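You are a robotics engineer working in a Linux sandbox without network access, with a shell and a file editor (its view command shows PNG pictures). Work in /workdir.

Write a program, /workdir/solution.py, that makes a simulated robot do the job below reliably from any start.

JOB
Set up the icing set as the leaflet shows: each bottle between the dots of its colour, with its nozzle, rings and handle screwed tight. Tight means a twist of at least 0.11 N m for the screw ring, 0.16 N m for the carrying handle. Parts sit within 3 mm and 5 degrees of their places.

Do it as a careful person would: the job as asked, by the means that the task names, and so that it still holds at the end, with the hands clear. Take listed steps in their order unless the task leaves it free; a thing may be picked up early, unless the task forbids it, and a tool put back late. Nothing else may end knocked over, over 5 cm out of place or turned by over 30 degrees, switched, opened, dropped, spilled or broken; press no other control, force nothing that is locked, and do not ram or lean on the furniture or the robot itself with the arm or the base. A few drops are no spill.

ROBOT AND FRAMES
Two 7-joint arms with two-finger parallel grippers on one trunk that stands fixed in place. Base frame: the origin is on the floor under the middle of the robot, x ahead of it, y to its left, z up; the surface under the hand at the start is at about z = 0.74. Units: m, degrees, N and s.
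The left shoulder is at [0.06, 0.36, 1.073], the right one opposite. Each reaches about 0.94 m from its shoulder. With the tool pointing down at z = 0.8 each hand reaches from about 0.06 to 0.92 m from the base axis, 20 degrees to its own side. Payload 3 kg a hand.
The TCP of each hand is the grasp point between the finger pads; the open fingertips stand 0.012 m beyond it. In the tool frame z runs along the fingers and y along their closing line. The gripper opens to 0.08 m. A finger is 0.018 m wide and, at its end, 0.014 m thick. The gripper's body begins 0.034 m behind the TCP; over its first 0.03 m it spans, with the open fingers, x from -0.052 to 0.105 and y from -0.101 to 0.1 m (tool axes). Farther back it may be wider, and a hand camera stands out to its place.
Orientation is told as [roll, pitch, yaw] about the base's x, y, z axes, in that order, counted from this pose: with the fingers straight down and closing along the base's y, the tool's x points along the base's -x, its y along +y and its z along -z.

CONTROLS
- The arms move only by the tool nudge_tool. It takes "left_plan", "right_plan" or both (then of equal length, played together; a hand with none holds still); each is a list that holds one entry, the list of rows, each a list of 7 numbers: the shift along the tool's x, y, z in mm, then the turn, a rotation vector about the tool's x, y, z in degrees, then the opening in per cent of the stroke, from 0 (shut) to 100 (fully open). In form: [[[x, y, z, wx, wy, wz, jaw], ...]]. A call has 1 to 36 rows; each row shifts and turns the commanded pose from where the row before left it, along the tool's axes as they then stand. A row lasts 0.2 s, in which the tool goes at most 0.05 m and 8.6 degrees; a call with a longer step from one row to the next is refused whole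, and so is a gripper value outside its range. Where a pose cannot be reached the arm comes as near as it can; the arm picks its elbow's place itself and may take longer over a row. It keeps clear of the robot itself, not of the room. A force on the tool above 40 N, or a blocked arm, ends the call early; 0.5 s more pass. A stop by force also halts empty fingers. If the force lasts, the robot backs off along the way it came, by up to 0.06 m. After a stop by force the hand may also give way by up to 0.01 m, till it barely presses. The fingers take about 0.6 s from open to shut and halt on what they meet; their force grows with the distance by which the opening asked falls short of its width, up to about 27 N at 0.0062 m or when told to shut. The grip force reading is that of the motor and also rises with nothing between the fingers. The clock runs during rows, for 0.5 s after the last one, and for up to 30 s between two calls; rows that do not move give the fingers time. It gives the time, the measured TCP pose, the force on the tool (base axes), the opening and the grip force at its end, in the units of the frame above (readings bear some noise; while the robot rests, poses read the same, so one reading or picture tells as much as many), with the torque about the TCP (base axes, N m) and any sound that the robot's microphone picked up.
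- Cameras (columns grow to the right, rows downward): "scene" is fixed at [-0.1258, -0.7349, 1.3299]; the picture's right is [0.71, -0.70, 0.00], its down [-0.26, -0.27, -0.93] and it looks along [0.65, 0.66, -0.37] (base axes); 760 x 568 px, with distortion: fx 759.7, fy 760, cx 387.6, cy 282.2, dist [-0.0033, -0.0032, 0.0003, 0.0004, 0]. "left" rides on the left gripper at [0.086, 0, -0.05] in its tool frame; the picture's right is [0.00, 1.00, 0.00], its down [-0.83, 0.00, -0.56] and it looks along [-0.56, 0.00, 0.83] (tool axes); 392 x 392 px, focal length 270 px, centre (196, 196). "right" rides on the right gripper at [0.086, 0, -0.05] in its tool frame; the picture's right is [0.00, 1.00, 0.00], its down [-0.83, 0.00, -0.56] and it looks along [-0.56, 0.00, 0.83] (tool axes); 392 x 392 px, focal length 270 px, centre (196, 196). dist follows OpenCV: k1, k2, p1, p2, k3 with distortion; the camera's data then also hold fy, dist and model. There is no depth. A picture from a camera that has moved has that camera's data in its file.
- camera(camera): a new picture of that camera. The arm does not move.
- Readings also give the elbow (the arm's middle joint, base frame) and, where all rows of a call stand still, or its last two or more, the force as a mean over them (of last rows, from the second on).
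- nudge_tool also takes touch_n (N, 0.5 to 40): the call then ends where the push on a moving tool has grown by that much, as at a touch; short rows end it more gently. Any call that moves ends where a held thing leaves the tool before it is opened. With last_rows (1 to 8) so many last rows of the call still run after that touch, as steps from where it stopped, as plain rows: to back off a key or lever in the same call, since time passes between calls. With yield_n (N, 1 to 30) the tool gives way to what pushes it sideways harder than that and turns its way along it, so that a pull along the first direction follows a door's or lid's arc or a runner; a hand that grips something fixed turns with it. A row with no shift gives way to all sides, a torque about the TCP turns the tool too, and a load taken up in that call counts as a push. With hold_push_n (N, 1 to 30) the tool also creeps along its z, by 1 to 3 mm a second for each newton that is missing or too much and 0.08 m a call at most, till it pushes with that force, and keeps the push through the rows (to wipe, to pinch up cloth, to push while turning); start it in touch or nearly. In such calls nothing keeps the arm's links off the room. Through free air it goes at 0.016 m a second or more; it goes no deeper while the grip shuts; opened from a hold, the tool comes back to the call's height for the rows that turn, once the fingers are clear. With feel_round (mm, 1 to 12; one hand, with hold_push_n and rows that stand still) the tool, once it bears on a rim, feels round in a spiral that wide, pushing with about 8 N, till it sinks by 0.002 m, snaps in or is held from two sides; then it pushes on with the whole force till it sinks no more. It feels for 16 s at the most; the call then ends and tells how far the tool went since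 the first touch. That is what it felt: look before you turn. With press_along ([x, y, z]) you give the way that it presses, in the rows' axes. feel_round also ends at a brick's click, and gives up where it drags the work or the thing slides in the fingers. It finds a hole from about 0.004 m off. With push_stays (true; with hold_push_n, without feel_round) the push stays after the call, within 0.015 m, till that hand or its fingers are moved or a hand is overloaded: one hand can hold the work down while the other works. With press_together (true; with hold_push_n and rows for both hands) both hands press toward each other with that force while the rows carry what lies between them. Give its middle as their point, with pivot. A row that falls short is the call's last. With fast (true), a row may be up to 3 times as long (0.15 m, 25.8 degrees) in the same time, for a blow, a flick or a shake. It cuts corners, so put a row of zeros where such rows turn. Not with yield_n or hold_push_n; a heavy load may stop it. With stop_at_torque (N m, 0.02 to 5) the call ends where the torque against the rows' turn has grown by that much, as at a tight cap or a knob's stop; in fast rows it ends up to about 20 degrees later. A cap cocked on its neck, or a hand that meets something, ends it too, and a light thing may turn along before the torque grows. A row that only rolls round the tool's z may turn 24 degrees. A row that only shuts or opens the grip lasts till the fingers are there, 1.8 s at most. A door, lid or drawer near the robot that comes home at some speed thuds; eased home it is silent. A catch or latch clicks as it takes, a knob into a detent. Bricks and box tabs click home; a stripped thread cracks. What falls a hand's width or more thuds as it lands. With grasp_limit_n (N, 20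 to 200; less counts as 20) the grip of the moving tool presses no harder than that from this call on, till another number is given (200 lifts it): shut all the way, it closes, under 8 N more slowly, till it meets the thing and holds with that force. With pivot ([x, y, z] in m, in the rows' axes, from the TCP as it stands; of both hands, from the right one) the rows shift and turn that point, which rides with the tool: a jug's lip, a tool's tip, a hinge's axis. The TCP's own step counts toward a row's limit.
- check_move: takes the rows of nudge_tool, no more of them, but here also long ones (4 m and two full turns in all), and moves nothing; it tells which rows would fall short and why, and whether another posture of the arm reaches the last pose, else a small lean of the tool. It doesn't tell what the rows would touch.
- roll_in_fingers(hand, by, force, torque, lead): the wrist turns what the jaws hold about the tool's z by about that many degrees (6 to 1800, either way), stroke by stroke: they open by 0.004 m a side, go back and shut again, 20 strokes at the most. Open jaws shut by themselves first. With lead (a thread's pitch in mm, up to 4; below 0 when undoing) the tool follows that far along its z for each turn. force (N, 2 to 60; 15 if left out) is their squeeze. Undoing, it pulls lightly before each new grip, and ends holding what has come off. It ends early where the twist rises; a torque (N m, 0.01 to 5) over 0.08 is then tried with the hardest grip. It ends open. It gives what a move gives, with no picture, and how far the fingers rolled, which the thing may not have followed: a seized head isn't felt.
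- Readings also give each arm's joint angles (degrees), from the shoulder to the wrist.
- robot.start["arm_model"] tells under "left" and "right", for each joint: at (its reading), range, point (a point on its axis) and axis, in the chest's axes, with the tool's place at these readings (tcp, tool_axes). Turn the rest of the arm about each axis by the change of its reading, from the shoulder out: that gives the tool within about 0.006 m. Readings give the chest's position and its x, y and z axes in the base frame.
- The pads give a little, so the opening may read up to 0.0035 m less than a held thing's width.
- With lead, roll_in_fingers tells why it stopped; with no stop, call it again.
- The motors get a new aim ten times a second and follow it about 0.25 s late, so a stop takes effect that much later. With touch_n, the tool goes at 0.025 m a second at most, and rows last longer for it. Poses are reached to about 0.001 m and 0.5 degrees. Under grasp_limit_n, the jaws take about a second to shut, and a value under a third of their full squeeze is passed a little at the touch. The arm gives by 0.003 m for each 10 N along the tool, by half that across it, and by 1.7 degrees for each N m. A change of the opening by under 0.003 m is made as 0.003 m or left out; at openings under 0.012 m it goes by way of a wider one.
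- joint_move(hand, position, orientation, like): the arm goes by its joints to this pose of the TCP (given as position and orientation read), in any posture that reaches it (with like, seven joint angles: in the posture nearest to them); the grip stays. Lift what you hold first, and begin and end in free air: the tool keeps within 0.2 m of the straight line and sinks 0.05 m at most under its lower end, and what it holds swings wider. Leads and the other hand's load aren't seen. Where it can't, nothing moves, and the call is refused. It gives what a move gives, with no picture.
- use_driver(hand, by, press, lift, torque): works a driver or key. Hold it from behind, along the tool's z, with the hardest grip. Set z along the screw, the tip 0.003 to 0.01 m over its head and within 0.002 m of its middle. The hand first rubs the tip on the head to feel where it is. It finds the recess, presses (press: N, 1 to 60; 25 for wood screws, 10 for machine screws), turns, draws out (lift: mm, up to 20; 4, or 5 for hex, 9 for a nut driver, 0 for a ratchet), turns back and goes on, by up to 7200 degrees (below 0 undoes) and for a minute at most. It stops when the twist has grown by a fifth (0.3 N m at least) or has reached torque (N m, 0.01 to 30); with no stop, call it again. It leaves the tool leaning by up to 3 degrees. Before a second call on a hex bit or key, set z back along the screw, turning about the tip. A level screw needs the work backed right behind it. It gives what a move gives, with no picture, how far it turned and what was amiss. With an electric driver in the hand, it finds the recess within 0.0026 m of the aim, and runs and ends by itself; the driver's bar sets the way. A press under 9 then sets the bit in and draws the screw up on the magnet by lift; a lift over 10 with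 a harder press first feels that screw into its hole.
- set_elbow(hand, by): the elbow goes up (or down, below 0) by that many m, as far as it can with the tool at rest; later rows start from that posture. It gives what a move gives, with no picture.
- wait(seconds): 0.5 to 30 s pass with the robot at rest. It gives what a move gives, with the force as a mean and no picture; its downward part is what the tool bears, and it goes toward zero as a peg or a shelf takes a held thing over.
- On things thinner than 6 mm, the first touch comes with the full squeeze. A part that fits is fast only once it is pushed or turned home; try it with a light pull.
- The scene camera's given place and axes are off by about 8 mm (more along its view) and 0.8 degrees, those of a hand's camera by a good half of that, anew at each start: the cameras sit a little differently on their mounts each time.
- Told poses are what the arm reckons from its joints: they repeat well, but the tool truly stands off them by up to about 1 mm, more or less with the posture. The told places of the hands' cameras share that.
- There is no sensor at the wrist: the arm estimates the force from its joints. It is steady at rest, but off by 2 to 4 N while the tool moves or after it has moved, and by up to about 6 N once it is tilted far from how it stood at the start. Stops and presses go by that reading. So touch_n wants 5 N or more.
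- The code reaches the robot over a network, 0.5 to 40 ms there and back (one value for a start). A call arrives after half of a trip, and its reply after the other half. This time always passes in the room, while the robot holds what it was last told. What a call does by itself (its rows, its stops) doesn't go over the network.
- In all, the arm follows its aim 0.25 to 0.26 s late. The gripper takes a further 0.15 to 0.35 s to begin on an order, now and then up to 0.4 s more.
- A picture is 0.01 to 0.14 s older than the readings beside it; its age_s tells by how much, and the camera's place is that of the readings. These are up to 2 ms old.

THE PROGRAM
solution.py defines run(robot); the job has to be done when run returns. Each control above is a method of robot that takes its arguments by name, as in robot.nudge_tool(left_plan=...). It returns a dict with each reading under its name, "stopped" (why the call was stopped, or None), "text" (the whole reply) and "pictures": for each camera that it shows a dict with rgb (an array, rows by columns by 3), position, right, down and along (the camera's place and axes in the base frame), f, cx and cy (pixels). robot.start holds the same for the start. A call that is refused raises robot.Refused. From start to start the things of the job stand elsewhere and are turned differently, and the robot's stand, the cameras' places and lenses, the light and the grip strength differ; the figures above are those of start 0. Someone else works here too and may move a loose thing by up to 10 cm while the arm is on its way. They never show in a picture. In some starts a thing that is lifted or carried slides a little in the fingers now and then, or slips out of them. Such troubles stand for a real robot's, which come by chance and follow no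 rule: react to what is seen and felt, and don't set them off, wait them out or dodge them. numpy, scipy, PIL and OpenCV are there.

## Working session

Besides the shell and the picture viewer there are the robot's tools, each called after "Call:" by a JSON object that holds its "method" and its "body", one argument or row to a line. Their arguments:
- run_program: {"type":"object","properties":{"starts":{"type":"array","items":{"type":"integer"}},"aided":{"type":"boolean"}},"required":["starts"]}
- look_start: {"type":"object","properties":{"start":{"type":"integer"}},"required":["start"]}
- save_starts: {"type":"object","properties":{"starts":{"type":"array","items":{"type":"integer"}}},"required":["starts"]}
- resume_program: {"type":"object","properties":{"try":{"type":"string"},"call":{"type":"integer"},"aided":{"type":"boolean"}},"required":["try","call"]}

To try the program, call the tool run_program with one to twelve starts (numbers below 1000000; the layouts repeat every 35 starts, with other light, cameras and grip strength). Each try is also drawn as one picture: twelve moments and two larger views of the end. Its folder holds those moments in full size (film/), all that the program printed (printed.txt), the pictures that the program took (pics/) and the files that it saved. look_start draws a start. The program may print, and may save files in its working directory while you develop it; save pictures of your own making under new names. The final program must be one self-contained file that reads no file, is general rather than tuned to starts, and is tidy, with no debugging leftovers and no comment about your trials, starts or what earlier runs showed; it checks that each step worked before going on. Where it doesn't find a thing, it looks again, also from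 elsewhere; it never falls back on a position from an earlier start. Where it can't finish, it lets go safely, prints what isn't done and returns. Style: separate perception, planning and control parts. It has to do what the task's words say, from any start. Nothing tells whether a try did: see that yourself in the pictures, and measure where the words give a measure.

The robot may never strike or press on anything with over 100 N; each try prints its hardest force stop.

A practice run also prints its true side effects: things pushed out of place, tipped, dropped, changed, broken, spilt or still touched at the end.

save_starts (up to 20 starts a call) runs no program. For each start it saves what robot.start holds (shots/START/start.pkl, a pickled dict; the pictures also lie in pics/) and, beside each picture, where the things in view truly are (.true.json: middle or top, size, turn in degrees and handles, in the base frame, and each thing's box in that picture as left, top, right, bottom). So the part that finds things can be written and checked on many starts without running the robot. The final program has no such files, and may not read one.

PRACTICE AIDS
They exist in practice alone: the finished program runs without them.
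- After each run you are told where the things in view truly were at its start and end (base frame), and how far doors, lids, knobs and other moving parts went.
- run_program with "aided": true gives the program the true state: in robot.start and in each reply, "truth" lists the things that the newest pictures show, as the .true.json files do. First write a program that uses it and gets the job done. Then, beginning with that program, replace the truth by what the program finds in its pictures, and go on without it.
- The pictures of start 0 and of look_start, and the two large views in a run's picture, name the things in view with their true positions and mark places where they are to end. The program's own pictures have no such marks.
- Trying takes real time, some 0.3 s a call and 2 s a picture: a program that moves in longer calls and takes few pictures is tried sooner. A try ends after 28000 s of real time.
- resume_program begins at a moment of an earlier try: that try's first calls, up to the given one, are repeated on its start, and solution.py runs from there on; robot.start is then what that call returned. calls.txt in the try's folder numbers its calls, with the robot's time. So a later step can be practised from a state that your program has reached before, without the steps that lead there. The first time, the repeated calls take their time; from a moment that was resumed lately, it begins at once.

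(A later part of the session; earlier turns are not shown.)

```bash
cd /workdir && sed -n 1,260p src/p7_ctrl.py
```

```text
# ----------------------------------------------------------------------------------------------------------------
# Control
# ----------------------------------------------------------------------------------------------------------------

class Setback(Exception):
    """A step went wrong in a way that another attempt may mend."""


class Arm:
    """One arm with its gripper and camera.

    aim follows the pose last commanded, from which rows are counted; load is (part, its pose in the tool frame)
    while a part is held; grasp is set while the fingers stand round a part; origin holds the poses of tool and
    part at the last taking.
    """

    def __init__(self, robot, side):
        self.robot, self.side = robot, side
        self.mount = np.zeros(6)
        self.load = self.grasp = self.origin = None
        self.note(robot.start)
        self.aim, self.jaw = self.pose, self.opening

    def note(self, reply):
        turned = Rotation.from_euler("xyz", reply[f"{self.side}_orientation"], degrees=True).as_matrix()
        self.pose = Pose(reply[f"{self.side}_position"], turned @ TOOL_DOWN)
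        self.opening, self.elbow = reply[f"{self.side}_opening"], vec(*reply[f"{self.side}_elbow"])
        self.wrist, self.clock = -SIDES[self.side] * reply[f"{self.side}_joint angles"][6], reply["time"]
        if self.load:
            self.load[0].pose = self.pose @ self.load[1]
        return reply

    def nudge(self, rows, **options):
        jaw = float(np.clip(100 * self.jaw / STROKE, 0, 100))
        plan = [[float(x) for x in row] + [jaw] for row in rows]
        return self.note(self.robot.nudge_tool(**{f"{self.side}_plan": [plan]}, **options))["stopped"]

    def play(self, poses, **options):
        """Sends one row for each pose. Returns why the call was stopped, or None."""
        steps = [a.inverse() @ b for a, b in zip([self.aim] + poses, poses)]
        stopped = self.nudge([[*(1000 * s.p), *Rotation.from_matrix(s.R).as_rotvec(degrees=True)] for s in steps],
                             **options)
        self.aim = self.pose if stopped else poses[-1]
        return stopped

    def lags(self, times=1):
        distance, angle = self.aim.gap(self.pose)
        return distance > 0.004 * times or angle > 2 * times

    def follow(self, poses):
        """Moves through poses, one per row, and makes up for a small shortfall."""
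        for first in range(0, len(poses), 36):
            stopped = self.play(poses[first:first + 36])
            if self.lags():
                stopped = self.play([self.aim] * 2)
            if self.lags() and not self.lags(3):
                goal, self.aim = self.aim, self.pose
                stopped = self.play([goal] * 2)
            if stopped or self.lags():
                self.aim = self.pose
                raise Setback(stopped or f"the {self.side} arm fell short")
            self.aim = Leg(self.aim, self.pose).at(0.3)

    def run(self, legs):
        """Follows some legs, with pauses to raise the elbow, which swings out as the tool turns."""
        step, turn_step = (0.028, 6.5) if self.load else (0.04, 7.5)
        poses = [pose for leg in legs for pose in leg.rows(step, turn_step)]
        turned = np.cumsum([0] + [a.gap(b)[1] for a, b in zip(poses, poses[1:])])
        stretches = np.ceil(turned[-1] / 70)
        for index, stretch in itertools.groupby(zip(turned, poses), lambda row: int(row[0] * stretches / (turned[-1] + 1))):
            if index:
                self.raise_elbow()
            self.follow([pose for _, pose in stretch])

    def straight(self, pose):
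        self.run([Leg(self.aim, pose)])

    def feel(self, pose, force):
        """Goes slowly straight to a pose. Returns True if it met something on the way."""
        leg = Leg(self.aim, pose)
        poses = [leg.at(t) for t in np.linspace(0, 1, int(leg.length / 0.003) + 2)[1:]]
        for first in range(0, len(poses), 36):
            stopped = self.play(poses[first:first + 36], touch_n=force)
            if stopped and "as much as was asked" not in stopped:
                raise Setback(stopped)
            if stopped or self.lags():
                return True
        return False

    def unwind(self):
        """Turns the wrist away from the end of its range."""
        off_middle = self.wrist - 45 * SIDES[self.side]
        if abs(off_middle) > 125:
            self.straight(self.aim @ Pose(0 * UP, turn(UP, -np.sign(off_middle) * 50)))

    def raise_elbow(self):
        sideways = unit(np.cross(UP, self.pose.backed(0.2).p - shoulder(self.side)))
        if abs((self.elbow - shoulder(self.side)) @ sideways) > 0.09:
            self.note(self.robot.set_elbow(hand=self.side, by=0.15))

    def is_flipped(self):
        return abs(wrap(self.wrist - posture(self.side, self.pose)[3])) > 80

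    def unfold(self):
        """Brings an arm back into its usual posture: the elbow up, and the wrist not flipped over."""
        self.raise_elbow()
        if self.is_flipped():
            self.straight(self.aim.shifted(max(1.02 - self.aim.p[2], 0) * UP))
            self.straight(Pose(self.aim.p, aligning(self.aim.axis, -UP) @ self.aim.R))
        if self.is_flipped():
            with suppress(self.robot.Refused):
                self.note(self.robot.joint_move(hand=self.side, position=parking_pose(self.side).p.tolist(),
                                                orientation=[0, 0, 0], like=[0, -45, 0, 155, 0, 70, 0]))
            self.aim = self.pose

    def feel_round(self, width):
        """Presses down and searches in a spiral for the hole."""
        down = [float(x) for x in self.aim.R.T @ -UP]
        self.nudge([[0] * 6] * 4, hold_push_n=8, feel_round=width, press_along=down)
        self.aim = self.pose

    def set_jaw(self, opening):
        self.jaw = opening
        self.nudge([[0] * 6])

    def roll(self, angle, torque, lead):
        """Turns the held part about the tool's axis. Returns how far, and why it was stopped."""
        reply = self.note(self.robot.roll_in_fingers(hand=self.side, by=angle, force=15, torque=torque, lead=lead))
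        self.aim, self.jaw = self.pose, self.opening
        return abs(reply.get("fingers rolled", 0.0)), reply["stopped"] or ""

    def close_in(self, part, grasp, tool):
        """Brings the open fingers round a part; a shallow grasp goes on until the fingertips touch."""
        self.grasp, self.jaw = grasp, grasp.opening
        self.straight(tool.backed(0.04))
        self.feel(tool.backed(-0.7 * grasp.short), 12)
        if (tool.p - self.pose.p) @ tool.axis > 0.003:
            part.lose()
            raise Setback(f"the fingers met something on the way to the {part.name}")

    def grips(self):
        """Whether the fingers stand as far apart as the grasp needs."""
        return abs(self.opening - self.grasp.width) < 0.004

    def shut_on(self, part):
        self.set_jaw(0.0)
        if not self.grips():
            part.lose()
            raise Setback(f"the fingers did not close on the {part.name}")
        grip = self.pose.inverse() @ part.pose
        self.load = part, grip.shifted(vec(0, -(grip @ (self.grasp.height * UP))[1], 0))
        self.origin, part.close_views = (self.pose, part.pose), []

    def check_hold(self):
        """Shuts the fingers again, and gives the part up unless they still hold it as they did."""
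        self.set_jaw(0.0)
        if not self.grips():
            self.give_up()

    def give_up(self):
        """Lowers whatever is left in the fingers until it touches, and counts the part as lost."""
        if self.opening > 0.004:
            self.feel(self.aim.shifted((TABLE - self.aim.p[2]) * UP), 6)
        self.load[0].lose()
        self.load = None

    def release(self):
        self.load = None
        self.set_jaw(self.grasp.opening)

    def withdraw(self):
        """Opens the fingers and draws them back from what they stand round."""
        self.release()
        self.grasp = None
        self.straight(self.aim.backed(Planner.HOVER))

    def look(self):
        picture = self.robot.camera(camera=self.side)["pictures"][self.side]
        return View(picture, self.pose, self.opening, self.mount)


class Thread:
    """A screw thread: its pitch (mm), the turn from first touch to tight (degrees) and the torque to ask for."""

    def __init__(self, lead, travel, torque):
        self.lead, self.travel, self.torque = lead, travel, torque


class Job:
    """The steps of the job.

    turned counts the degrees that each part has gone down its thread; tight holds the part that has been screwed
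    tight on each bottle and on the caddy; put_off holds the parts that were passed over once.
    """

    ATTEMPTS, PATIENCE = 12, 3600
    THREADS = {"ring": Thread(3.0, 900, 0.24), "handle": Thread(1.25, 1400, 0.27)}

    def __init__(self, robot):
        self.robot = robot
        self.scene = Scene()
        self.planner = Planner(self.scene)
        self.arms = {side: Arm(robot, side) for side in SIDES}
        self.surveyed = self.caddy_in_doubt = False
        self.turned, self.tight, self.put_off = Counter(), {}, set()

    # Getting about

    def go(self, arm, pose):
        """Takes an arm to a pose, clear of the things and of the other hand."""
        other_hand = self.arms[OTHER[arm.side]].pose
        arm.unfold()
        arm.run(self.planner.route(arm.side, arm.aim, pose, max(arm.jaw, arm.opening), arm.load, other_hand))

    def park(self, arm):
        if arm.pose.gap(parking_pose(arm.side))[0] > 0.02:
            self.go(arm, parking_pose(arm.side))

    def travel(self, arm, pose):
        """Takes an arm to a pose, with the other arm parked out of its way."""
        self.park(self.arms[OTHER[arm.side]])
        self.go(arm, pose)

    def look_at(self, arm, target, distance, swing=0, elevation=65):
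        """A list with one view of a point, or with none if the arm can't get a sight of it."""
        pose = self.planner.viewpoint(arm.side, target, distance, swing, elevation)
        if pose is None:
            return []
        self.travel(arm, pose)
        return [arm.look()]

    def nearest_arm(self, point):
        return min(self.arms.values(), key=lambda arm: np.linalg.norm(point - shoulder(arm.side))
                   - 0.05 * (arm.pose.gap(parking_pose(arm.side))[0] > 0.02))

    # Finding things

    def sweep(self, arm, x=0.62):
        """Views of an arm's side of the table from high up."""
        arm.jaw = STROKE
        views = []
        for y in (0.44, 0.24, 0.04) if arm.side == "left" else (-0.28, -0.1):
            target = vec(x, y, TABLE)
            views += self.look_at(arm, target, 0.44, -SIDES[arm.side] * bearing(target - shoulder(arm.side)), 76)
        return views

    def calibrate_camera(self, arm, views):
        centre = self.scene.caddy @ (CADDY_HEIGHT * UP)
        for swings in ((40, -30, -100), (10, -60, 70)):
            for swing in swings:
                views += self.look_at(arm, centre, 0.26, swing, 62)
            result = calibrate(views, self.scene.caddy)
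            if result:
                arm.mount, caddy = result
                for view in views:
                    view.remount(arm.mount)
                return caddy
        raise Setback(f"the {arm.side} camera could not be calibrated")
```

```bash
cd /workdir && sed -n 260,760p src/p7_ctrl.py
```

```text
        raise Setback(f"the {arm.side} camera could not be calibrated")

    def survey(self):
        scene, left, right = self.scene, self.arms["left"], self.arms["right"]
        views = []
        for x in (0.62, 0.52, 0.7):
            views += self.sweep(left, x)
            scene.caddy, scene.leaflet = find_caddy(views), find_leaflet(views)
            if scene.caddy and scene.leaflet:
                break
        else:
            raise Setback("the caddy or the leaflet was not found")
        scene.caddy = self.calibrate_camera(left, views)
        more = self.sweep(right)
        self.calibrate_camera(right, more)
        views += more
        scene.table, scene.leaflet = find_table(views), find_leaflet(views) or scene.leaflet
        for swing in (30, -30) if scene.find(scene.rack, views, least=Scene.HINTED) else ():
            views += self.look_at(right, scene.rack.middle + 0.03 * UP, 0.38, swing, 62)
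        scene.read(views)
        self.surveyed = True

    def look_round(self, point):
        """Yields ever more views of the surroundings of a point."""
        arm, views = self.nearest_arm(point), []
        arm.jaw = STROKE
        for distance, stances in ((0.3, ((40, 62), (-45, 62))), (0.38, ((-100, 75), (75, 55)))):
            for swing, elevation in stances:
                views += self.look_at(arm, vec(*point[:2], TABLE + 0.02), distance, swing, elevation)
            if views:
                yield views

    def look_for(self, part):
        """Yields ever more views in which to seek a lost part: (views, the point it is near, the support to ask)."""
        near = part.last_seen
        for views in () if near is None else self.look_round(near):
            yield views, near, Scene.FOUND
        for x, least in ((0.62, Scene.SEEN), (0.48, Scene.HINTED), (0.76, Scene.HINTED)):
            views = [view for arm in self.arms.values() for view in self.sweep(arm, x)]
            if views:
                self.scene.table = find_table(views, self.scene.table)
                yield views, None, least

    def search(self, part):
        """Looks for a lost part, and inspects the likeliest sightings until one is borne out."""
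        fits, inspected = [], []
        for views, near, least in self.look_for(part):
            fits = sorted(fits + self.scene.sightings(part, views, near), key=lambda fit: -fit.support)
            fresh = (fit for fit in fits if fit.support > least
                     and all(np.linalg.norm(fit.pose @ part.kind.middle - point) > 0.02 for point in inspected))
            for fit in itertools.islice(fresh, 3):
                part.pose = fit.pose
                inspected.append(part.middle)
                if self.inspect(part):
                    return
        part.last_seen = None
        raise Setback(f"the {part.name} was not found")

    def search_caddy(self):
        """Finds the caddy again, and checks that what was put on it is still there."""
        scene = self.scene
        for views in self.look_round(scene.caddy.p):
            if not scene.confirm_caddy(views):
                scene.move_caddy(find_caddy(views) or scene.caddy)
            if scene.confirm_caddy(views):
                self.caddy_in_doubt = False
                for colour in (c for c in COLOURS if c not in self.tight):
                    for part in (part for part in (scene.bottles[colour], scene.nozzles[colour]) if part.seated):
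                        fit = scene.measure(part, part.pose, views)
                        if fit.seen > 0.3 and fit.support < Scene.HINTED:
                            part.lose()
                return
        raise Setback("the caddy was not found")

    def doubt_caddy(self, what):
        self.caddy_in_doubt = True
        raise Setback(f"the {what} was not where it had been")

    # Taking and placing

    def measure_grip(self, arm):
        """Looks at the part in the fingers and notes how it lies there. Returns the view."""
        part, grip = arm.load
        view = arm.look()
        if not arm.grips():
            raise Setback(f"the {part.name} left the fingers")
        fit = fit_held(part, grip, view)
        if fit.support > 0.3:
            part.pose, arm.load = fit.pose, (part, view.tool.inverse() @ fit.pose)
        return view

    def inspect(self, part):
        """Measures a part from two sides at close range. Returns False, and gives it up for lost, if it isn't there."""
        for _ in range(3):
            arm, views, point = self.nearest_arm(part.middle), [], part.middle
            arm.jaw = STROKE
            for tool in self.planner.close_viewpoints(arm.side, part):
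                self.travel(arm, tool)
                views.append(arm.look())
            if not self.scene.find(part, views, point):
                break
            if np.linalg.norm(part.middle - point) < 0.03:
                part.close_views = views
                return True
        part.lose()
        return False

    def locate(self, part):
        """Makes sure of a part's pose: inspects it if it has fallen over, and searches for it if it is lost."""
        if part.pose and not part.close_views and not is_upright(part.pose):
            self.inspect(part)
        if part.pose is None:
            self.search(part)

    def approach(self, part, move):
        """Brings open fingers round a part. Returns the arm, or None if the part lies otherwise than was planned for."""
        scene, arm = self.scene, self.arms[move.side]
        arm.jaw = max(move.grasp.opening, 0.05)
        self.travel(arm, move.take.backed(Planner.HOVER))
        view, before = arm.look(), part.pose
        scene.update([view], part)
        if not (scene.confirm(part, [view]) and (not part.close_views or scene.confirm(part, part.close_views + [view]))):
            part.close_views = []
            if not scene.find(part, [view], part.middle, Scene.CERTAIN):
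                part.lose()
            return None
        take = (part.pose @ before.inverse() @ move.take if part.kind.name == "bottle" or not is_upright(before)
                else move.take.shifted(part.pose.p - before.p))
        room = Obstacles(scene, arm.side, part).clearance(take, move.grasp.opening, retreat=Planner.HOVER)
        if take.gap(move.take)[0] > 0.006 or room < 0.0015 or strain(arm.side, take) == np.inf:
            return None
        part.misses[move.grasp.key] += 1
        arm.close_in(part, move.grasp, take)
        return arm

    def take(self, part, move):
        """Grasps a part and lifts it. Returns the arm, or None if the part lies otherwise than was planned for.

        A handle that sits cocked on its peg is set straight first, as it would take the rack along.
        """
        arm = self.approach(part, move)
        if arm:
            arm.shut_on(part)
            part.misses.clear()
            if part is self.scene.handle and 4 < angle_between(part.pose.axis, UP) < 30:
                arm.straight(self.placing_pose(arm, arm.aim, Pose(part.pose.p)))
            arm.straight(arm.aim.shifted(0.03 * UP))
        return arm

    def placing_pose(self, arm, near, goal):
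        """The tool pose close to near that puts the held part's base and axis on a goal."""
        part, grip = arm.load
        R = aligning(near.R @ grip.axis, goal.axis) @ near.R
        if part.kind.name == "bottle":
            sideways = goal.R.T @ R @ grip.R[:, 0]
            R = turn(goal.axis, -wrap(bearing(sideways), 90)) @ R
        return Pose(goal.p - R @ grip.p, R)

    def set_down(self, arm, near, goal):
        """Puts the held part on the table."""
        part = arm.load[0]
        self.travel(arm, self.placing_pose(arm, near, goal).shifted(0.04 * UP))
        self.measure_grip(arm)
        place = self.placing_pose(arm, near, goal)
        arm.straight(place.shifted(0.035 * UP))
        arm.feel(place.shifted(-0.008 * UP), 6)
        part.pose = place @ arm.load[1]
        arm.withdraw()
        if not is_upright(goal):
            part.lose()

    def hand_over(self, giver, move):
        """Holds a part out for the other hand, which takes it over. Returns that hand and its move."""
        part, onward = giver.load[0], move.onward
        taker = self.arms[onward.side]
        part.misses[move.grasp.key] += 1
        self.travel(giver, self.placing_pose(giver, move.place, move.goal))
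        taker.jaw = onward.grasp.opening
        self.go(taker, onward.take.backed(Planner.HOVER))
        self.measure_grip(giver)
        giver.straight(self.placing_pose(giver, move.place, move.goal))
        taker.close_in(part, onward.grasp, onward.take)
        taker.shut_on(part)
        giver.withdraw()
        part.misses.clear()
        return taker, onward

    def relay(self, part, move):
        """Brings a part to a bare place, from where it is easier to take."""
        arm = self.take(part, move)
        if arm and move.onward:
            arm, move = self.hand_over(arm, move)
        if arm:
            self.set_down(arm, move.place, move.goal)

    def drag(self, part, stroke):
        """Draws or pushes a part that can't be grasped where it is into the open, with the shut fingertips."""
        arm, first, pushing = self.arms[stroke.side], stroke.first, stroke.manner == "push"
        arm.jaw = 0.0
        part.misses[stroke.manner] += 1
        self.travel(arm, first.shifted(0.02 * UP).backed(Planner.HOVER))
        arm.straight(first.shifted(0.02 * UP))
        if arm.feel(first if pushing else first.shifted(-0.005 * UP), 6):
            arm.straight(arm.aim.shifted((0.002 if pushing else -0.002) * UP))
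        arm.feel(arm.aim.shifted(stroke.last.p - first.p), 15)
        arm.straight(arm.aim.backed(Planner.HOVER))
        part.pose = stroke.goal
        part.lose()

    def make_room(self, part, move):
        """Moves a neighbour aside if that makes a part much easier to take. Returns whether it set about it.

        The first time, the part is only put off, as the other steps may clear the way.
        """
        other = self.planner.plan_clearing(part, move.cost if move else np.inf)
        if other and other.kind is part.kind and part not in self.put_off:
            self.put_off.add(part)
            raise Setback(f"the {part.name} is hemmed in")
        if other:
            self.locate(other)
            move = self.planner.plan_relay(other)
            if move:
                self.relay(other, move)
        return other is not None

    def fetch(self, part, goal, straight=False):
        """Takes a part with a hand that can bring it to a goal, by way of a bare place if need be."""
        planner = self.planner
        for _ in range(10):
            self.locate(part)
            direct = planner.plan(part, [(0, goal)], straight) if part.pose.axis[2] > 0.5 else None
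            move = direct
            if direct is None or direct.cost > 3.3:
                detour = planner.plan_relay(part)
                move = detour if detour and (direct is None or detour.cost + 1.5 < direct.cost) else direct
                move = move or planner.plan_stroke(part)
                if (move is None or move.cost > 3.3) and self.make_room(part, move):
                    continue
            if move is None:
                part.lose()
                raise Setback(f"no way was found to take the {part.name}")
            if move is not direct:
                (self.drag if isinstance(move, Stroke) else self.relay)(part, move)
            elif self.take(part, move):
                return self.arms[move.side], move
        raise Setback(f"the {part.name} could not be brought within reach")

    def is_down(self, arm, goal):
        """Whether the held part has come down on a goal. If it seems not, it may have slid in the fingers."""
        part = arm.load[0]
        if part.pose.p[2] - goal.p[2] > 0.003:
            self.measure_grip(arm)
        return part.pose.p[2] - goal.p[2] <= 0.003 or self.scene.is_on_thread(part)

    def lower_onto(self, arm, place, goal, depth):
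        """Lowers the held part onto a goal and gropes for the way in if it lands on a rim. Returns whether it is in."""
        threaded = arm.load[0].kind.name in self.THREADS
        offsets = np.vstack([0 * UP, circle(0.0012, 0, 6), circle(0.0023, 0, 9)])
        for offset in offsets if threaded else offsets[:1]:
            aim = place.shifted(offset + (goal.p - place @ arm.load[1].p)[2] * UP)
            arm.straight(aim.shifted((depth + 0.005) * UP))
            arm.feel(aim.shifted(-0.005 * UP), 6)
            if self.is_down(arm, goal):
                return True
        if not threaded:
            arm.feel_round(4)
        return not threaded and self.is_down(arm, goal)

    def insert(self, arm, move, locate, depth, gap):
        """Puts the held part onto the goal that locate measures in a view; it goes in by depth."""
        self.travel(arm, self.placing_pose(arm, move.place, move.goal).shifted((depth + gap) * UP))
        for _ in range(3):
            goal = locate(self.measure_grip(arm))
            place = self.placing_pose(arm, move.place, goal)
            if self.lower_onto(arm, place, goal, depth):
                return goal
            arm.straight(place.shifted((depth + gap) * UP))
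        raise Setback(f"the {arm.load[0].name} would not go in")

    def sits_at(self, arm, part, goal, slack):
        """Whether a part is seen at a goal, from where the hand is or else from other sides."""
        views = [arm.look()]
        for swing in (45, -45, None):
            fit = self.scene.measure(part, goal, views, 0.0015)
            if fit.support > Scene.SEEN and fit.pose.gap(goal)[0] < slack:
                part.pose = fit.pose
                return True
            if swing:
                views += self.look_at(arm, goal @ part.shape.middle, 0.22, swing, 55)
        return False

    def seat(self, part, goal, locate, depth, gap):
        """Puts a part into its socket and checks that it sits there."""
        self.locate(part)
        if part.pose.gap(goal)[0] > 0.003 or not is_upright(part.pose):
            arm, move = self.fetch(part, goal)
            goal = self.insert(arm, move, locate, depth, gap)
            arm.withdraw()
            if not self.sits_at(arm, part, goal, 0.004):
                part.lose()
                raise Setback(f"the {part.name} was not seen in its place")
        part.seated = True

    def start_thread(self, part, goal, locate, depth):
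        """Puts a part on its thread and leaves the open fingers round it, in line with the thread."""
        arm, move = self.fetch(part, goal, straight=True)
        self.insert(arm, move, locate, depth, 0.012)
        arm.release()
        part.seated, self.turned[part] = True, 0
        arm.straight(Pose(part.pose.p + move.grasp.height * UP, move.place.R))
        return arm

    def resume_thread(self, part):
        """Brings open fingers round a part that is on its thread already."""
        part.pose, part.seated = Pose(part.pose.p), True
        move = self.planner.plan(part, [(0, part.pose)], straight=True)
        arm = move and self.approach(part, move)
        if not arm:
            raise Setback(f"the {part.name} could not be taken up again")
        return arm

    def take_off(self, arm, part):
        """Turns a part back off its thread, and lifts it clear if it is free.

        A light pull tells that for the handle. A bottle would come along unfelt, so a ring must be reported free.
        """
        thread = self.THREADS[part.kind.name]
        _, stopped = arm.roll(-min(self.turned.pop(part) + 600, 1800), 2 * thread.torque, -thread.lead)
        part.pose, part.seated = Pose(arm.aim.p - arm.grasp.height * UP), False
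        if "still held" in stopped or part is self.scene.handle:
            arm.shut_on(part)
            if not arm.feel(arm.aim.shifted(0.045 * UP), 8):
                return
        arm.withdraw()
        part.lose()

    def tighten(self, arm, part, seat):
        """Turns a part until it stops twice at the torque; undoes it if that comes too early or not at all."""
        thread, stops = self.THREADS[part.kind.name], 0
        while stops < 2 and self.turned[part] < 1.6 * thread.travel:
            turned, stopped = arm.roll(120 if stops else 720, thread.torque, thread.lead)
            if "hold nothing" in stopped:
                part.lose()
                raise Setback(f"the {part.name} left its thread")
            self.turned[part] += max(turned, 20)
            stops = stops + 1 if "torque asked" in stopped else 0
        if stops < 2 or self.turned[part] < 0.5 * thread.travel:
            self.take_off(arm, part)
            raise Setback(f"the {part.name} did not run down its thread")
        part.pose = seat
        arm.withdraw()
        arm.unwind()
        if not self.sits_at(arm, part, seat, 0.005):
            raise Setback(f"the {part.name} was not seen in its place")

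    def screw(self, part, start, locate, depth):
        """Puts a part on the thread that begins at start, unless it stands there already, and turns it tight."""
        self.locate(part)
        if self.scene.is_on_thread(part) and part.pose.gap(start)[0] < 0.02:
            arm = self.resume_thread(part)
        else:
            arm = self.start_thread(part, start, locate, depth)
        self.tighten(arm, part, min(self.scene.seats(part), key=lambda seat: seat.gap(start)[0]))

    # The leaflet's steps

    def measure_caddy(self, view):
        if not self.scene.confirm_caddy([view]):
            self.doubt_caddy("caddy")

    def measure_bottle(self, colour, view):
        if not self.scene.confirm(self.scene.bottles[colour], [view]):
            self.doubt_caddy(f"{colour} bottle")

    def seat_bottle(self, colour):
        def locate(view):
            self.measure_caddy(view)
            return self.scene.pocket(colour)

        self.seat(self.scene.bottles[colour], self.scene.pocket(colour), locate, CADDY_HEIGHT - POCKET_FLOOR, 0.04)

    def seat_nozzle(self, colour):
        def locate(view):
            self.measure_bottle(colour, view)
            return self.scene.on_neck(colour, NECK_TOP - SPIGOT)

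        self.seat(self.scene.nozzles[colour], self.scene.on_neck(colour, NECK_TOP - SPIGOT), locate, SPIGOT, 0.022)

    def screw_ring(self, colour):
        def locate(view):
            self.measure_bottle(colour, view)
            return scene.on_neck(colour, RING_START)

        def rank(ring):
            distance = ring.pose.gap(start)[0] if ring.pose else np.inf
            return distance > 0.02, scene.is_on_thread(ring), ring.pose is None, ring in self.put_off, distance

        scene, start = self.scene, self.scene.on_neck(colour, RING_START)
        ring = min((ring for ring in scene.rings if ring not in self.tight.values()), key=rank)
        self.screw(ring, start, locate, 0.0365)
        self.tight[colour] = ring

    def screw_handle(self):
        def locate(view):
            self.measure_caddy(view)
            return self.scene.on_stud(HANDLE_START)

        self.screw(self.scene.handle, self.scene.on_stud(HANDLE_START), locate, 0.009)
        self.tight["caddy"] = self.scene.handle

    # The whole job

    def open_stages(self):
        """What is still to do, stage by stage in the leaflet's order; each step is (what is amiss, its action)."""
        scene = self.scene
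        stages = [
            [(f"the {c} bottle is not in its pocket", partial(self.seat_bottle, c))
             for c in COLOURS if not scene.bottles[c].seated],
            [(f"the {c} bottle has no nozzle", partial(self.seat_nozzle, c))
             for c in COLOURS if not scene.nozzles[c].seated],
            [(f"the {c} bottle has no tight ring", partial(self.screw_ring, c))
             for c in COLOURS if c not in self.tight],
            [("the handle is not tight on the caddy", self.screw_handle)] if "caddy" not in self.tight else []]
        return [stage for stage in stages if stage]

    def put_aside(self, arm):
        """Lifts the held part clear and stands it on a bare place, or else lays it back as it was."""
        arm.straight(arm.aim.shifted(np.clip(1.05 - arm.aim.p[2], 0, 0.05) * UP))
        landing = self.planner.landing(arm.side, arm.load[0], arm.grasp)
        self.set_down(arm, *(landing[1:] if landing else arm.origin))

    def free_hands(self):
        """Puts down what a hand still holds and draws the fingers clear. A part on its thread is left there."""
        for arm in self.arms.values():
            if arm.load:
                arm.check_hold()
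                self.caddy_in_doubt |= arm.load is None and np.linalg.norm((arm.pose.p - self.scene.caddy.p)[:2]) < 0.2
        for arm in sorted(self.arms.values(), key=lambda arm: arm.load is not None):
            if arm.load and not self.arms[OTHER[arm.side]].load and not self.scene.is_on_thread(arm.load[0]):
                self.put_aside(arm)
            elif arm.grasp:
                arm.withdraw()

    def prepare(self):
        """Frees the hands and finds whatever is unknown, in doubt or has been dropped."""
        self.free_hands()
        if not self.surveyed:
            self.survey()
        for _ in range(2):
            for part in self.scene.parts:
                if part.pose is None and part.last_seen is not None:
                    self.search(part)
            if self.caddy_in_doubt:
                self.search_caddy()

    def let_go(self):
        """Lowers on the spot what a hand could not put down in a proper place."""
        for arm in self.arms.values():
            if arm.load:
                arm.set_jaw(0.0)
                arm.give_up()
                arm.withdraw()
                self.caddy_in_doubt = True

    def finish(self):
        self.free_hands()
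        for arm in self.arms.values():
            self.park(arm)

    def attempt(self, *actions):
        try:
            for action in actions:
                action()
            return True
        except (Setback, self.robot.Refused) as setback:
            print(f"Setback: {setback}.")
            return False

    def insist(self, action):
        return self.attempt(action) or any(self.attempt(self.let_go, action) for _ in range(4))

    def perform(self):
        """Works through the stages in order, trying each step several times. Returns what is left undone."""
        tries = Counter()
        while self.open_stages() and self.insist(self.prepare):
            amiss, action = min(self.open_stages()[0], key=lambda step: tries[step[0]])
            if tries[amiss] == self.ATTEMPTS or max(arm.clock for arm in self.arms.values()) > self.PATIENCE:
                break
            tries[amiss] += 1
            self.attempt(action)
        self.insist(self.finish)
        return [amiss for stage in self.open_stages() for amiss, _ in stage]


def run(robot):
    undone = Job(robot).perform()
    print("Not done: " + "; ".join(undone) + "." if undone else "The icing set is assembled.")
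```

```bash
cd /workdir && sed -n 1,330p src/p6_plan.py
```

```text
# ----------------------------------------------------------------------------------------------------------------
# Planning
# ----------------------------------------------------------------------------------------------------------------

def shoulder(side):
    return vec(0.06, 0.36 * SIDES[side], 1.073)


def parking_pose(side):
    return Pose(vec(0.34, 0.47 * SIDES[side], 1.08), TOOL_DOWN)


def posture(side, tool):
    """For an arm with its elbow up: distance from shoulder to wrist, and the angles of the last three joints.

    A tool that lies nearly in the arm's own plane may bend backward, past the line of the forearm.
    """
    base, z = shoulder(side), tool.axis
    flange = tool.p - 0.2068 * z
    hinge = unit(np.cross(UP, flange - base))
    for _ in range(3):
        line = flange - 0.088 * unit(np.cross(z, hinge)) - base
        stretch = np.linalg.norm(line)
        dip = np.arccos(np.clip((stretch ** 2 + 0.3928 ** 2 - 0.3266 ** 2) / (2 * stretch * 0.3928), -1, 1)) + 0.211
        across = unit(np.cross(UP, line))
        forearm = (np.cos(dip) * line + np.sin(dip) * np.cross(across, line)) / stretch
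        hinge = np.cross(forearm, z)
        bend, twist = np.degrees([np.arctan2(hinge @ across, forearm @ z), np.arcsin(across @ z)])
        if -90 < bend < 15 and abs(twist) < 10:
            hinge = across
        else:
            hinge, bend = unit(hinge), angle_between(forearm, z)
            twist = np.degrees(np.arctan2(np.cross(across, hinge) @ forearm, across @ hinge))
    roll = np.degrees(np.arctan2(hinge @ tool.R[:, 0], hinge @ tool.R[:, 1]))
    middle = 45 * SIDES[side]
    return stretch, twist, bend, middle + wrap(roll - middle)


def strain(side, tool):
    """How awkward a tool pose is for an arm; infinite where it is out of reach."""
    stretch, twist, bend, roll = posture(side, tool)
    twist, off_middle = abs(twist), abs(roll - 45 * SIDES[side])
    if not (0.2 < stretch < 0.712 and twist < 125 and (-22 if twist < 10 else 15) < bend < 155 and off_middle < 157):
        return np.inf
    return (2 * ramp(stretch, 0.685, 0.712) ** 2 + ramp(stretch, 0.33, 0.2) + ramp(off_middle, 110, 157)
            + 0.3 * off_middle / 160 + ramp(twist, 60, 125) + ramp(bend, 120, 155)
            + ramp(bend, 35, 15) * (0.3 + ramp(twist, 2, 12)) + ramp(bend, 0, -22)
            + 2 * ramp(tool.backed(0.2).p[0], 0.25, 0.15) * ramp(SIDES[side] * tool.backed(0.2).p[1], 0.1, -0.1))


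def gripper_blocks(opening):
    """The gripper as boxes (low corner, high corner) in the tool frame: fingertips, fingers, then the body."""
    fingers = [((-0.009, 0, -0.007), (0.009, 0.0145, 0.011)), ((-0.011, 0.008, -0.020), (0.011, 0.028, -0.007)),
               ((-0.014, 0.016, -0.034), (0.014, 0.042, -0.020))]
    blocks = [np.sort((np.array(f) + vec(0, opening / 2, 0)) * vec(1, side, 1), 0) for f in fingers for side in (-1, 1)]
    body = [((-0.023, -0.101, -0.06), (0.023, 0.101, -0.034)), ((-0.034, -0.101, -0.11), (0.034, 0.101, -0.06)),
            ((-0.053, -0.02, -0.11), (0.09, 0.02, -0.041)), ((0.09, -0.018, -0.08), (0.107, 0.018, -0.05)),
            ((-0.06, -0.06, -0.27), (0.06, 0.06, -0.11))]
    return np.array(blocks + body)


def gripper_points(opening, step):
    return Shape([box(*block.T) for block in gripper_blocks(opening)], None, step=step).skin


class Obstacles:
    """All that one hand has to keep clear of, as points, with the table as a plane.

    A wall stands along the table's left edge. The other hand is taken to be parked unless its pose is given.
    """

    HAND = gripper_points(0.05, 0.014)

    def __init__(self, scene, side, without=None, other_hand=None):
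        clouds = [(other_hand or parking_pose(OTHER[side])) @ self.HAND]
        clouds += [pose @ shape.skin for shape, pose in scene.solids(without)]
        clouds += [pose @ PEG.skin for pose in scene.on_rack(RACK_PEG, RACK_HEIGHT)]
        if scene.table is not None:
            clouds.append(box(np.arange(0, 1.0, 0.03), (scene.table[:, 1].max(),), np.arange(TABLE, 1.3, 0.03)))
        self.points = np.vstack(clouds)

    def nearby(self, pose, blocks, reach=0.035):
        """The points round some boxes, in the boxes' frame."""
        local = (self.points - pose.p) @ pose.R
        return local[((local > blocks[:, 0].min(0) - reach) & (local < blocks[:, 1].max(0) + reach)).all(1)]

    def clearance(self, tool, opening, load=None, retreat=0.0):
        """The gap between the nearest obstacle and the gripper, swept back by retreat, or its load (part, grip).

        What lies wholly below the fingertips, as the surface under a part does, doesn't count against them.
        """
        blocks = gripper_blocks(opening)
        blocks[:, 0, 2] -= retreat
        lowest = (blocks * tool.R[2]).min(1).sum(1)
        over_table = tool.p[2] + lowest - TABLE
        gap = min(over_table[2:].min() - 0.003, 1.0 if over_table[:2].min() > 0.0015 else 0.0)
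        if gap > 0:
            local = self.nearby(tool, blocks)
            level = local[local @ tool.R[2] > lowest[:2].min() - 0.0012] if retreat else local
            gap = min(gap, block_distance(blocks[2:], local), block_distance(blocks[:2], level) + 0.002)
        if load is not None:
            shape, pose = load[0].shape, tool @ load[1]
            gap = min(gap, block_distance(shape.boxes, self.nearby(pose, shape.boxes)),
                      (pose @ shape.points)[:, 2].min() - TABLE)
        return gap


class Grasp:
    """A way to hold a part: how high on its axis, at what angle to it, the jaws' widths, and how far short of it.

    spin turns the closing line from a bottle's faces to its corners.
    """

    def __init__(self, height, angle, width, opening, short=0.0, spin=0):
        self.height, self.angle, self.width, self.opening, self.short = height, angle, width, opening, short
        self.spin, self.key = spin, (height, angle, opening, short)

    def risk(self, part):
        return (self.opening - self.width < 0.01) + 1.5 * ramp(self.short, 0.003, 0.009) + part.misses[self.key]

    def tool(self, pose, around):
        """The tool's pose for a part at pose, turned about the part's axis by around."""
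        held = Pose(self.height * UP, turn(UP, around + self.spin) @ turn((0, 1, 0), self.angle) @ TOOL_DOWN)
        return pose @ held.backed(self.short)


def both_ways(*angles):
    return sorted({way * angle for angle in angles for way in (-1, 1)}, key=abs)


def grasps_for(part, pose):
    """The grasps that suit a part as it rests; for an upright part the first one is straight from above."""
    kind, upright = part.kind.name, is_upright(pose)
    if kind == "bottle":
        sections = [(0.0439, 0)] + [(0.056, 45)] * int(min(abs(pose.R[2, :2])) > 0.4)
        return ([Grasp(0.071, a, 0.0439, 0.057) for a in both_ways(0, 8, 16, 28, 40)]
                + [Grasp(h, a, width, width + 0.011, short, spin) for width, spin in sections for short in (0, 0.012)
                   for h in (0.066, 0.045, 0.022) for a in both_ways(55, 68, 80, 90, 105, 125) if not upright])
    if kind == "nozzle":
        return ([Grasp(0.0235 + abs(a) * 0.00008, a, 0.0164, w) for w in (0.034, 0.025)
                 for a in both_ways(0, 7, 14, 21, 28)] if pose.axis[2] > 0.5 else
                [Grasp(0.003, a, 0.0225, 0.037, 0.004) for a in both_ways(106, 113, 121, 129, 136, 150, 165, 180)]
                + [Grasp(0.0192 + 0.0002 * abs(abs(a) - 90), a, 0.0164, 0.028, short) for short in (0.0055, 0.009)
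                   for a in both_ways(55, 70, 82, 94, 106, 120, 135)])
    if kind == "handle":
        return ([Grasp(0.131, a, 0.0307, 0.05) for a in both_ways(0, 10, 20, 30, 45)]
                + [Grasp(h, a, width, width + 0.016, short) for short in (0.002, 0.006, 0.009)
                   for h, width in ((0.097, 0.009), (0.08, 0.009), (0.127, 0.0307), (0.06, 0.009))
                   for a in both_ways(63, 72, 81, 90, 99, 108) if not upright])
    if abs(pose.axis[2]) < 0.5:
        return [Grasp(0.007, a, 0.0332, 0.047, 0.002) for a in both_ways(50, 60, 70, 90, 110, 120, 130)]
    leans = both_ways(0, 8, 16, 24)
    return ([Grasp(0.015 + abs(a) * 0.0001, a, 0.0332, w) for w in (0.047, 0.040) for a in leans] if pose.axis[2] > 0 else
            [Grasp(0.0005 - abs(a) * 0.0001, 180 + a, 0.0332, w) for w in (0.047, 0.040) for a in leans])


def laid(shape, point, tilt, direction, spin=0):
    """The pose in which a tilted shape touches a level surface, with its middle over a point of it."""
    R = turn(UP, direction) @ turn((0, 1, 0), tilt) @ turn(UP, spin)
    pose = Pose(point - R @ shape.middle, R)
    return pose.shifted((point[2] - (pose @ shape.points)[:, 2].min()) * UP)


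class Move:
    """A planned transfer: the hand, its grasp, the tool's poses for taking and placing, and the part's goal.

    Where the goal lies in the air, onward is the other hand's move from there.
    """

    def __init__(self, cost, side, grasp, take, place, goal, onward=None):
        self.cost, self.side, self.grasp, self.take, self.place, self.goal = cost, side, grasp, take, place, goal
        self.onward = onward


class Stroke:
    """A planned stroke of the shut fingertips: hand, manner, the tool's first and last pose, and the part's goal."""

    def __init__(self, cost, side, manner, first, last, goal):
        self.cost, self.side, self.manner, self.first, self.last, self.goal = cost, side, manner, first, last, goal


class Planner:
    HOVER, STROKE_COST = 0.10, 12.0
    HANDY = vec(0.48, 0.02, TABLE)

    def __init__(self, scene):
        self.scene = scene

    def stance(self, side, part, pose, grasp, obstacles, budget=np.inf, most_lean=180):
        """The best way (cost, tool pose) within a budget in which a hand can hold a part at a pose and get away."""
        options = []
        for around in range(0, 360, 90 if part.kind.name == "bottle" else 10):
            tool = grasp.tool(pose, around)
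            lean = angle_between(tool.axis, -UP)
            if lean <= most_lean and 0.03 * min(lean, 30) < budget:
                options.append((strain(side, tool) + 0.03 * min(lean, 30), tool))
        best = (budget, None)
        for cost, tool in sorted(options, key=lambda o: o[0]):
            if cost >= best[0] - 0.02:
                break
            cost += max(strain(side, tool.backed(self.HOVER)) - strain(side, tool), 0)
            gap = obstacles.clearance(tool, grasp.opening, retreat=self.HOVER) if cost < best[0] else 0
            if gap > 0.002:
                best = min(best, (cost + 3 * ramp(gap, 0.014, 0.002) ** 2, tool), key=lambda b: b[0])
        return best

    def plan(self, part, goals, straight=False, start=None):
        """The best transfer of a part to one of some goals (cost, pose); straight keeps the tool on its axis."""
        start = start or part.pose
        best = Move(self.STROKE_COST, None, None, None, None, None)
        for side in sorted(SIDES, key=lambda s: np.linalg.norm(start.p - shoulder(s))):
            obstacles = Obstacles(self.scene, side, part)
            for grasp in grasps_for(part, start):
                if straight and grasp.angle:
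                    continue
                taking, take = self.stance(side, part, start, grasp, obstacles, best.cost - grasp.risk(part), 45)
                for extra, goal in goals if take else ():
                    spent = grasp.risk(part) + taking + extra
                    placing, place = self.stance(side, part, goal, grasp, obstacles, best.cost - spent)
                    if place:
                        best = Move(spent + placing, side, grasp, take, place, goal)
        return best if best.side else None

    def free_spots(self, part, count=3):
        """Bare places on the table that both hands reach well, as (cost, point), best first."""
        things = np.vstack([pose @ shape.skin[::3] for shape, pose in self.scene.solids(part)])
        spots = []
        for point in box(np.arange(0.40, 0.66, 0.02), np.arange(-0.16, 0.3, 0.02), (TABLE,)):
            room = np.linalg.norm((things - point)[:, :2], axis=1).min()
            if room > 0.04 and self.scene.on_table(point, 0.04):
                spots.append((2 * ramp(room, 0.13, 0.04) + 3 * np.linalg.norm(point - self.HANDY), point))
        chosen = []
        for cost, point in sorted(spots, key=lambda s: s[0]):
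            if len(chosen) < count and all(np.linalg.norm(point - other) > 0.06 for _, other in chosen):
                chosen.append((cost, point))
        return chosen

    def landing(self, side, part, grasp):
        """The best way (cost, tool pose, goal) in which a hand can stand a part up on a bare place, or None."""
        obstacles = Obstacles(self.scene, side, part)
        options = [(extra, *self.stance(side, part, Pose(point), grasp, obstacles), Pose(point))
                   for extra, point in self.free_spots(part)]
        return min(((extra + cost, tool, goal) for extra, cost, tool, goal in options if tool),
                   key=lambda o: o[0], default=None)

    def meeting(self, side, part, holds):
        """A pose in the air for a part that both hands hold; holds gives their tools' poses in the part's frame."""
        sides, options = (side, OTHER[side]), []
        for point in box((0.44, 0.52), (-0.1, 0.0, 0.1), (0.88, 0.93, 0.98, 1.04)):
            for direction, tilt, spin in box((70, 90, 110), (50, 70, 90), range(0, 360, 30)):
                pose = Pose(point, turn(UP, -SIDES[side] * direction) @ turn((0, 1, 0), tilt) @ turn(UP, spin))
                cost = 6 * (point[2] - 0.88)
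                for hand, hold in zip(sides, holds):
                    cost += strain(hand, pose @ hold) if cost < 4 else np.inf
                options.append((cost, pose))
        obstacles = [Obstacles(self.scene, hand, part) for hand in sides]
        for cost, pose in sorted(options, key=lambda o: o[0]):
            if cost < 4 and all(strain(hand, (pose @ hold).backed(self.HOVER)) < 3
                                and room.clearance(pose @ hold, 0.05, retreat=self.HOVER) > 0.025
                                for hand, hold, room in zip(sides, holds, obstacles)):
                return pose
        return None

    def plan_handover(self, part, start):
        """A transfer in which one hand holds a fallen part out, and the other takes it by its top and stands it up."""
        origin = Pose(0 * UP)
        top = grasps_for(part, origin)[0]
        top.opening = top.width + 0.011
        approach = gripper_blocks(top.opening) - np.array([self.HOVER * UP, 0 * UP])
        options = []
        for side in SIDES:
            obstacles = Obstacles(self.scene, side, part)
            for grasp in grasps_for(part, start):
                cost, take = self.stance(side, part, start, grasp, obstacles, 8.0, 45)
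                for around in (90, 270) if take else ():
                    holds = grasp.tool(origin, 0), top.tool(origin, around)
                    giver = holds[1].inverse() @ holds[0] @ gripper_points(grasp.width, 0.005)
                    gaps = [block_distance(blocks, giver) for blocks in (approach, gripper_blocks(top.width))]
                    if min(gaps) > 0.0015:
                        options.append((cost + part.misses[grasp.key] + 2 * ramp(gaps[0], 0.008, 0.0015),
                                        side, grasp, take, holds))
        for cost, side, grasp, take, holds in sorted(options, key=lambda o: o[0])[:6]:
            pose, landing = self.meeting(side, part, holds), self.landing(OTHER[side], part, top)
            if pose and landing:
                onward = Move(landing[0], OTHER[side], top, pose @ holds[1], *landing[1:])
                return Move(cost, side, grasp, take, pose @ holds[0], pose, onward)
        return None

    def plan_righting(self, part, start):
        """A transfer that stands a part up on a bare place; a ring on its edge is tipped onto either face."""
        kind, spots = part.kind.name, self.free_spots(part)
        if kind == "ring" and abs(start.axis[2]) < 0.5:
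            goals = [(tilt / 70, laid(part.shape, spots[0][1], tilt, direction))
                     for tilt in (35, 48, 132, 145) for direction in range(0, 360, 45)]
        elif kind in ("ring", "nozzle") and start.axis[2] < 0.5:
            return self.plan_handover(part, start)
        else:
            goals = [(cost, Pose(point)) for cost, point in spots]
        return self.plan(part, goals, start=start)

    def plan_relay(self, part):
        """A transfer to a bare place: standing the part up there if it can, else laying it down handily."""
        move = self.plan_righting(part, part.pose)
        if move and move.cost < 4 or part.pose.axis[2] > 0.5:
            return move
        tilt = min((rest[0] for rest in part.kind.rests), key=lambda t: abs(t - angle_between(part.pose.axis, UP)))
        options = [(move.cost if move else np.inf, move)]
        spins = {grasp.spin for grasp in grasps_for(part, part.pose)}
        for (_, point), direction, spin in itertools.product(self.free_spots(part, 2), (90, 270, 180, 0), spins):
            goal = laid(part.shape, point, tilt, direction, spin)
            is_near = np.linalg.norm((part.middle - point)[:2]) < 0.04
            if is_near and angle_between(part.pose.axis, goal.axis) < 40:
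                continue
            first = self.plan(part, [(0, goal.shifted(0.004 * UP))])
            second = first and self.plan_righting(part, goal)
            if second:
                options.append((max(first.cost, second.cost) + 0.1 * second.cost + (3 if is_near else 1), first))
                if second.cost < 2.5:
                    break
        return min(options, key=lambda o: o[0])[1]

    def plan_clearing(self, part, cost):
        """A loose neighbour that is worth moving aside, as a part could then be taken at well under some cost."""
        def cost_without(things):
            poses = [thing.pose for thing in things]
            for thing in things:
                thing.pose = None
            move = self.plan_relay(part) or self.plan_stroke(part)
```

```bash
cd /workdir && ./J 32 121 300 392 200 | grep -v "^ *[0-9.]* \(find\|--\|==\)" | head -60
```

```text
 303.7 #163 nudge r 13 [0.3403,-0.4701,1.0795] [0,0,0] op 0.0795 j-7,-48,-13,158,-10,70,-12 
 306.1 #164 nudge l 9 [0.4905,0.3001,0.9854] [-0,0,-62] op 0.0798 j-1,-12,8,146,3,47,-56 
 308.6 #165 nudge l 9 [0.6423,0.1338,0.8896] [0,-1,-123] op 0.0798 j6,27,16,110,-9,44,-96 
 311.2 #167 nudge l 10 [0.6191,0.135,0.8904] [0,-1,-63] op 0.0798 j16,23,6,116,-3,40,-40 
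 323.2 #169 nudge l 12 [0.4375,0.4403,1.0906] [-0,20,0] op 0.0798 j-2,-17,-8,131,-5,86,-8 
 326.0 #171 nudge l 7 [0.4368,0.241,1.0907] [0,20,0] op 0.0798 j8,-15,6,130,6,85,12 
 328.0 #173 nudge l 7 [0.4364,0.0398,1.0912] [0,20,0] op 0.0798 j17,-0,18,114,12,83,33 
 332.0 #175 nudge l 13 [0.3412,0.4698,1.0804] [0,0,0] op 0.0798 j-6,-48,-14,158,-11,70,-11 
 334.7 #176 nudge r 7 [0.4372,-0.2811,1.0907] [0,20,-0] op 0.0795 j6,-17,4,131,4,85,8 
 336.5 #178 nudge r 6 [0.4371,-0.0997,1.0895] [-0,20,-0] op 0.0795 j14,-6,15,120,11,83,26 
 343.6 #180 nudge r 11 [0.3412,-0.4704,1.0808] [0,0,0] op 0.0795 j-6,-48,-14,158,-11,70,-12 
 346.8 #181 nudge l 9 [0.4848,0.294,0.9913] [-0,-0,-60] op 0.0798 j22,-14,-14,147,-4,47,-48 
 350.0 #182 nudge l 10 [0.6474,0.0948,0.892] [0,-1,-126] op 0.0798 j28,29,-4,105,4,46,-105 
 352.2 #184 nudge l 7 [0.6373,0.0868,0.8925] [-0,-1,-80] op 0.0798 j36,28,-11,107,8,45,-60 
 354.3 #185 nudge l 7 [0.6259,0.077,0.8925] [0,-0,-30] op 0.0798 j46,29,-21,109,14,45,-12 
 356.4 #186 nudge l 8 [0.6137,0.0672,0.8925] [0,-1,24] op 0.0798 j57,30,-31,110,20,45,39 
 365.6 #188 nudge l 8 [0.5563,0.0452,0.9225] [0,-1,-12] op 0.0798 j57,19,-25,119,11,43,12 
 367.3 #189 nudge l 6 [0.4996,0.0223,0.9335] [0,-1,-48] op 0.0798 j56,12,-19,126,6,41,-15 
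 369.4 #191 nudge l 7 [0.5074,-0.005,0.913] [0,-1,-3] op 0.0798 j64,19,-25,121,11,42,28 
 371.3 #192 nudge l 7 [0.517,-0.0318,0.8925] [0,-1,42] op 0.0798 j70,26,-31,115,18,43,71 
 383.1 #194 nudge l 16 [0.3829,0.3447,1.03] [0,0,10] op 0.0798 j42,-48,-38,159,-30,66,38 STOP stopped in row 14 (left hand): the arm was blocked (forearm on something outside); the commanded pose is n
 383.1 PRINT Setback: stopped in row 14 (left hand): the arm was blocked (forearm on something outside); the commanded pose is now the measured one.
 383.1 plan silver nozzle 2.3s (right,cost 2.80,[0.0235,0,0.034,0],[0.698,-0.257,0.763],[0.57,-0.01,33.47,39.25],[0.599,0.105,0.863],[0.62,0,50.64,-49.19])
 386.7 #195 set_e l {by: 0.15} [0.3825,0.3439,1.0303] [0,0,10] op 0.0798 j17,-40,-14,161,-10,59,21 E[-0.07,0.42,1.37] {hardest press of base,trunk or arm so far: 121 N,stops so far: 1}
 388.3 #196 nudge l 5 [0.3394,0.4697,1.0809] [0,-0,0] op 0.0798 j7,-52,-25,157,-20,73,-2 {hardest press of base,trunk or arm so far: 121 N,stops so far: 1}
```

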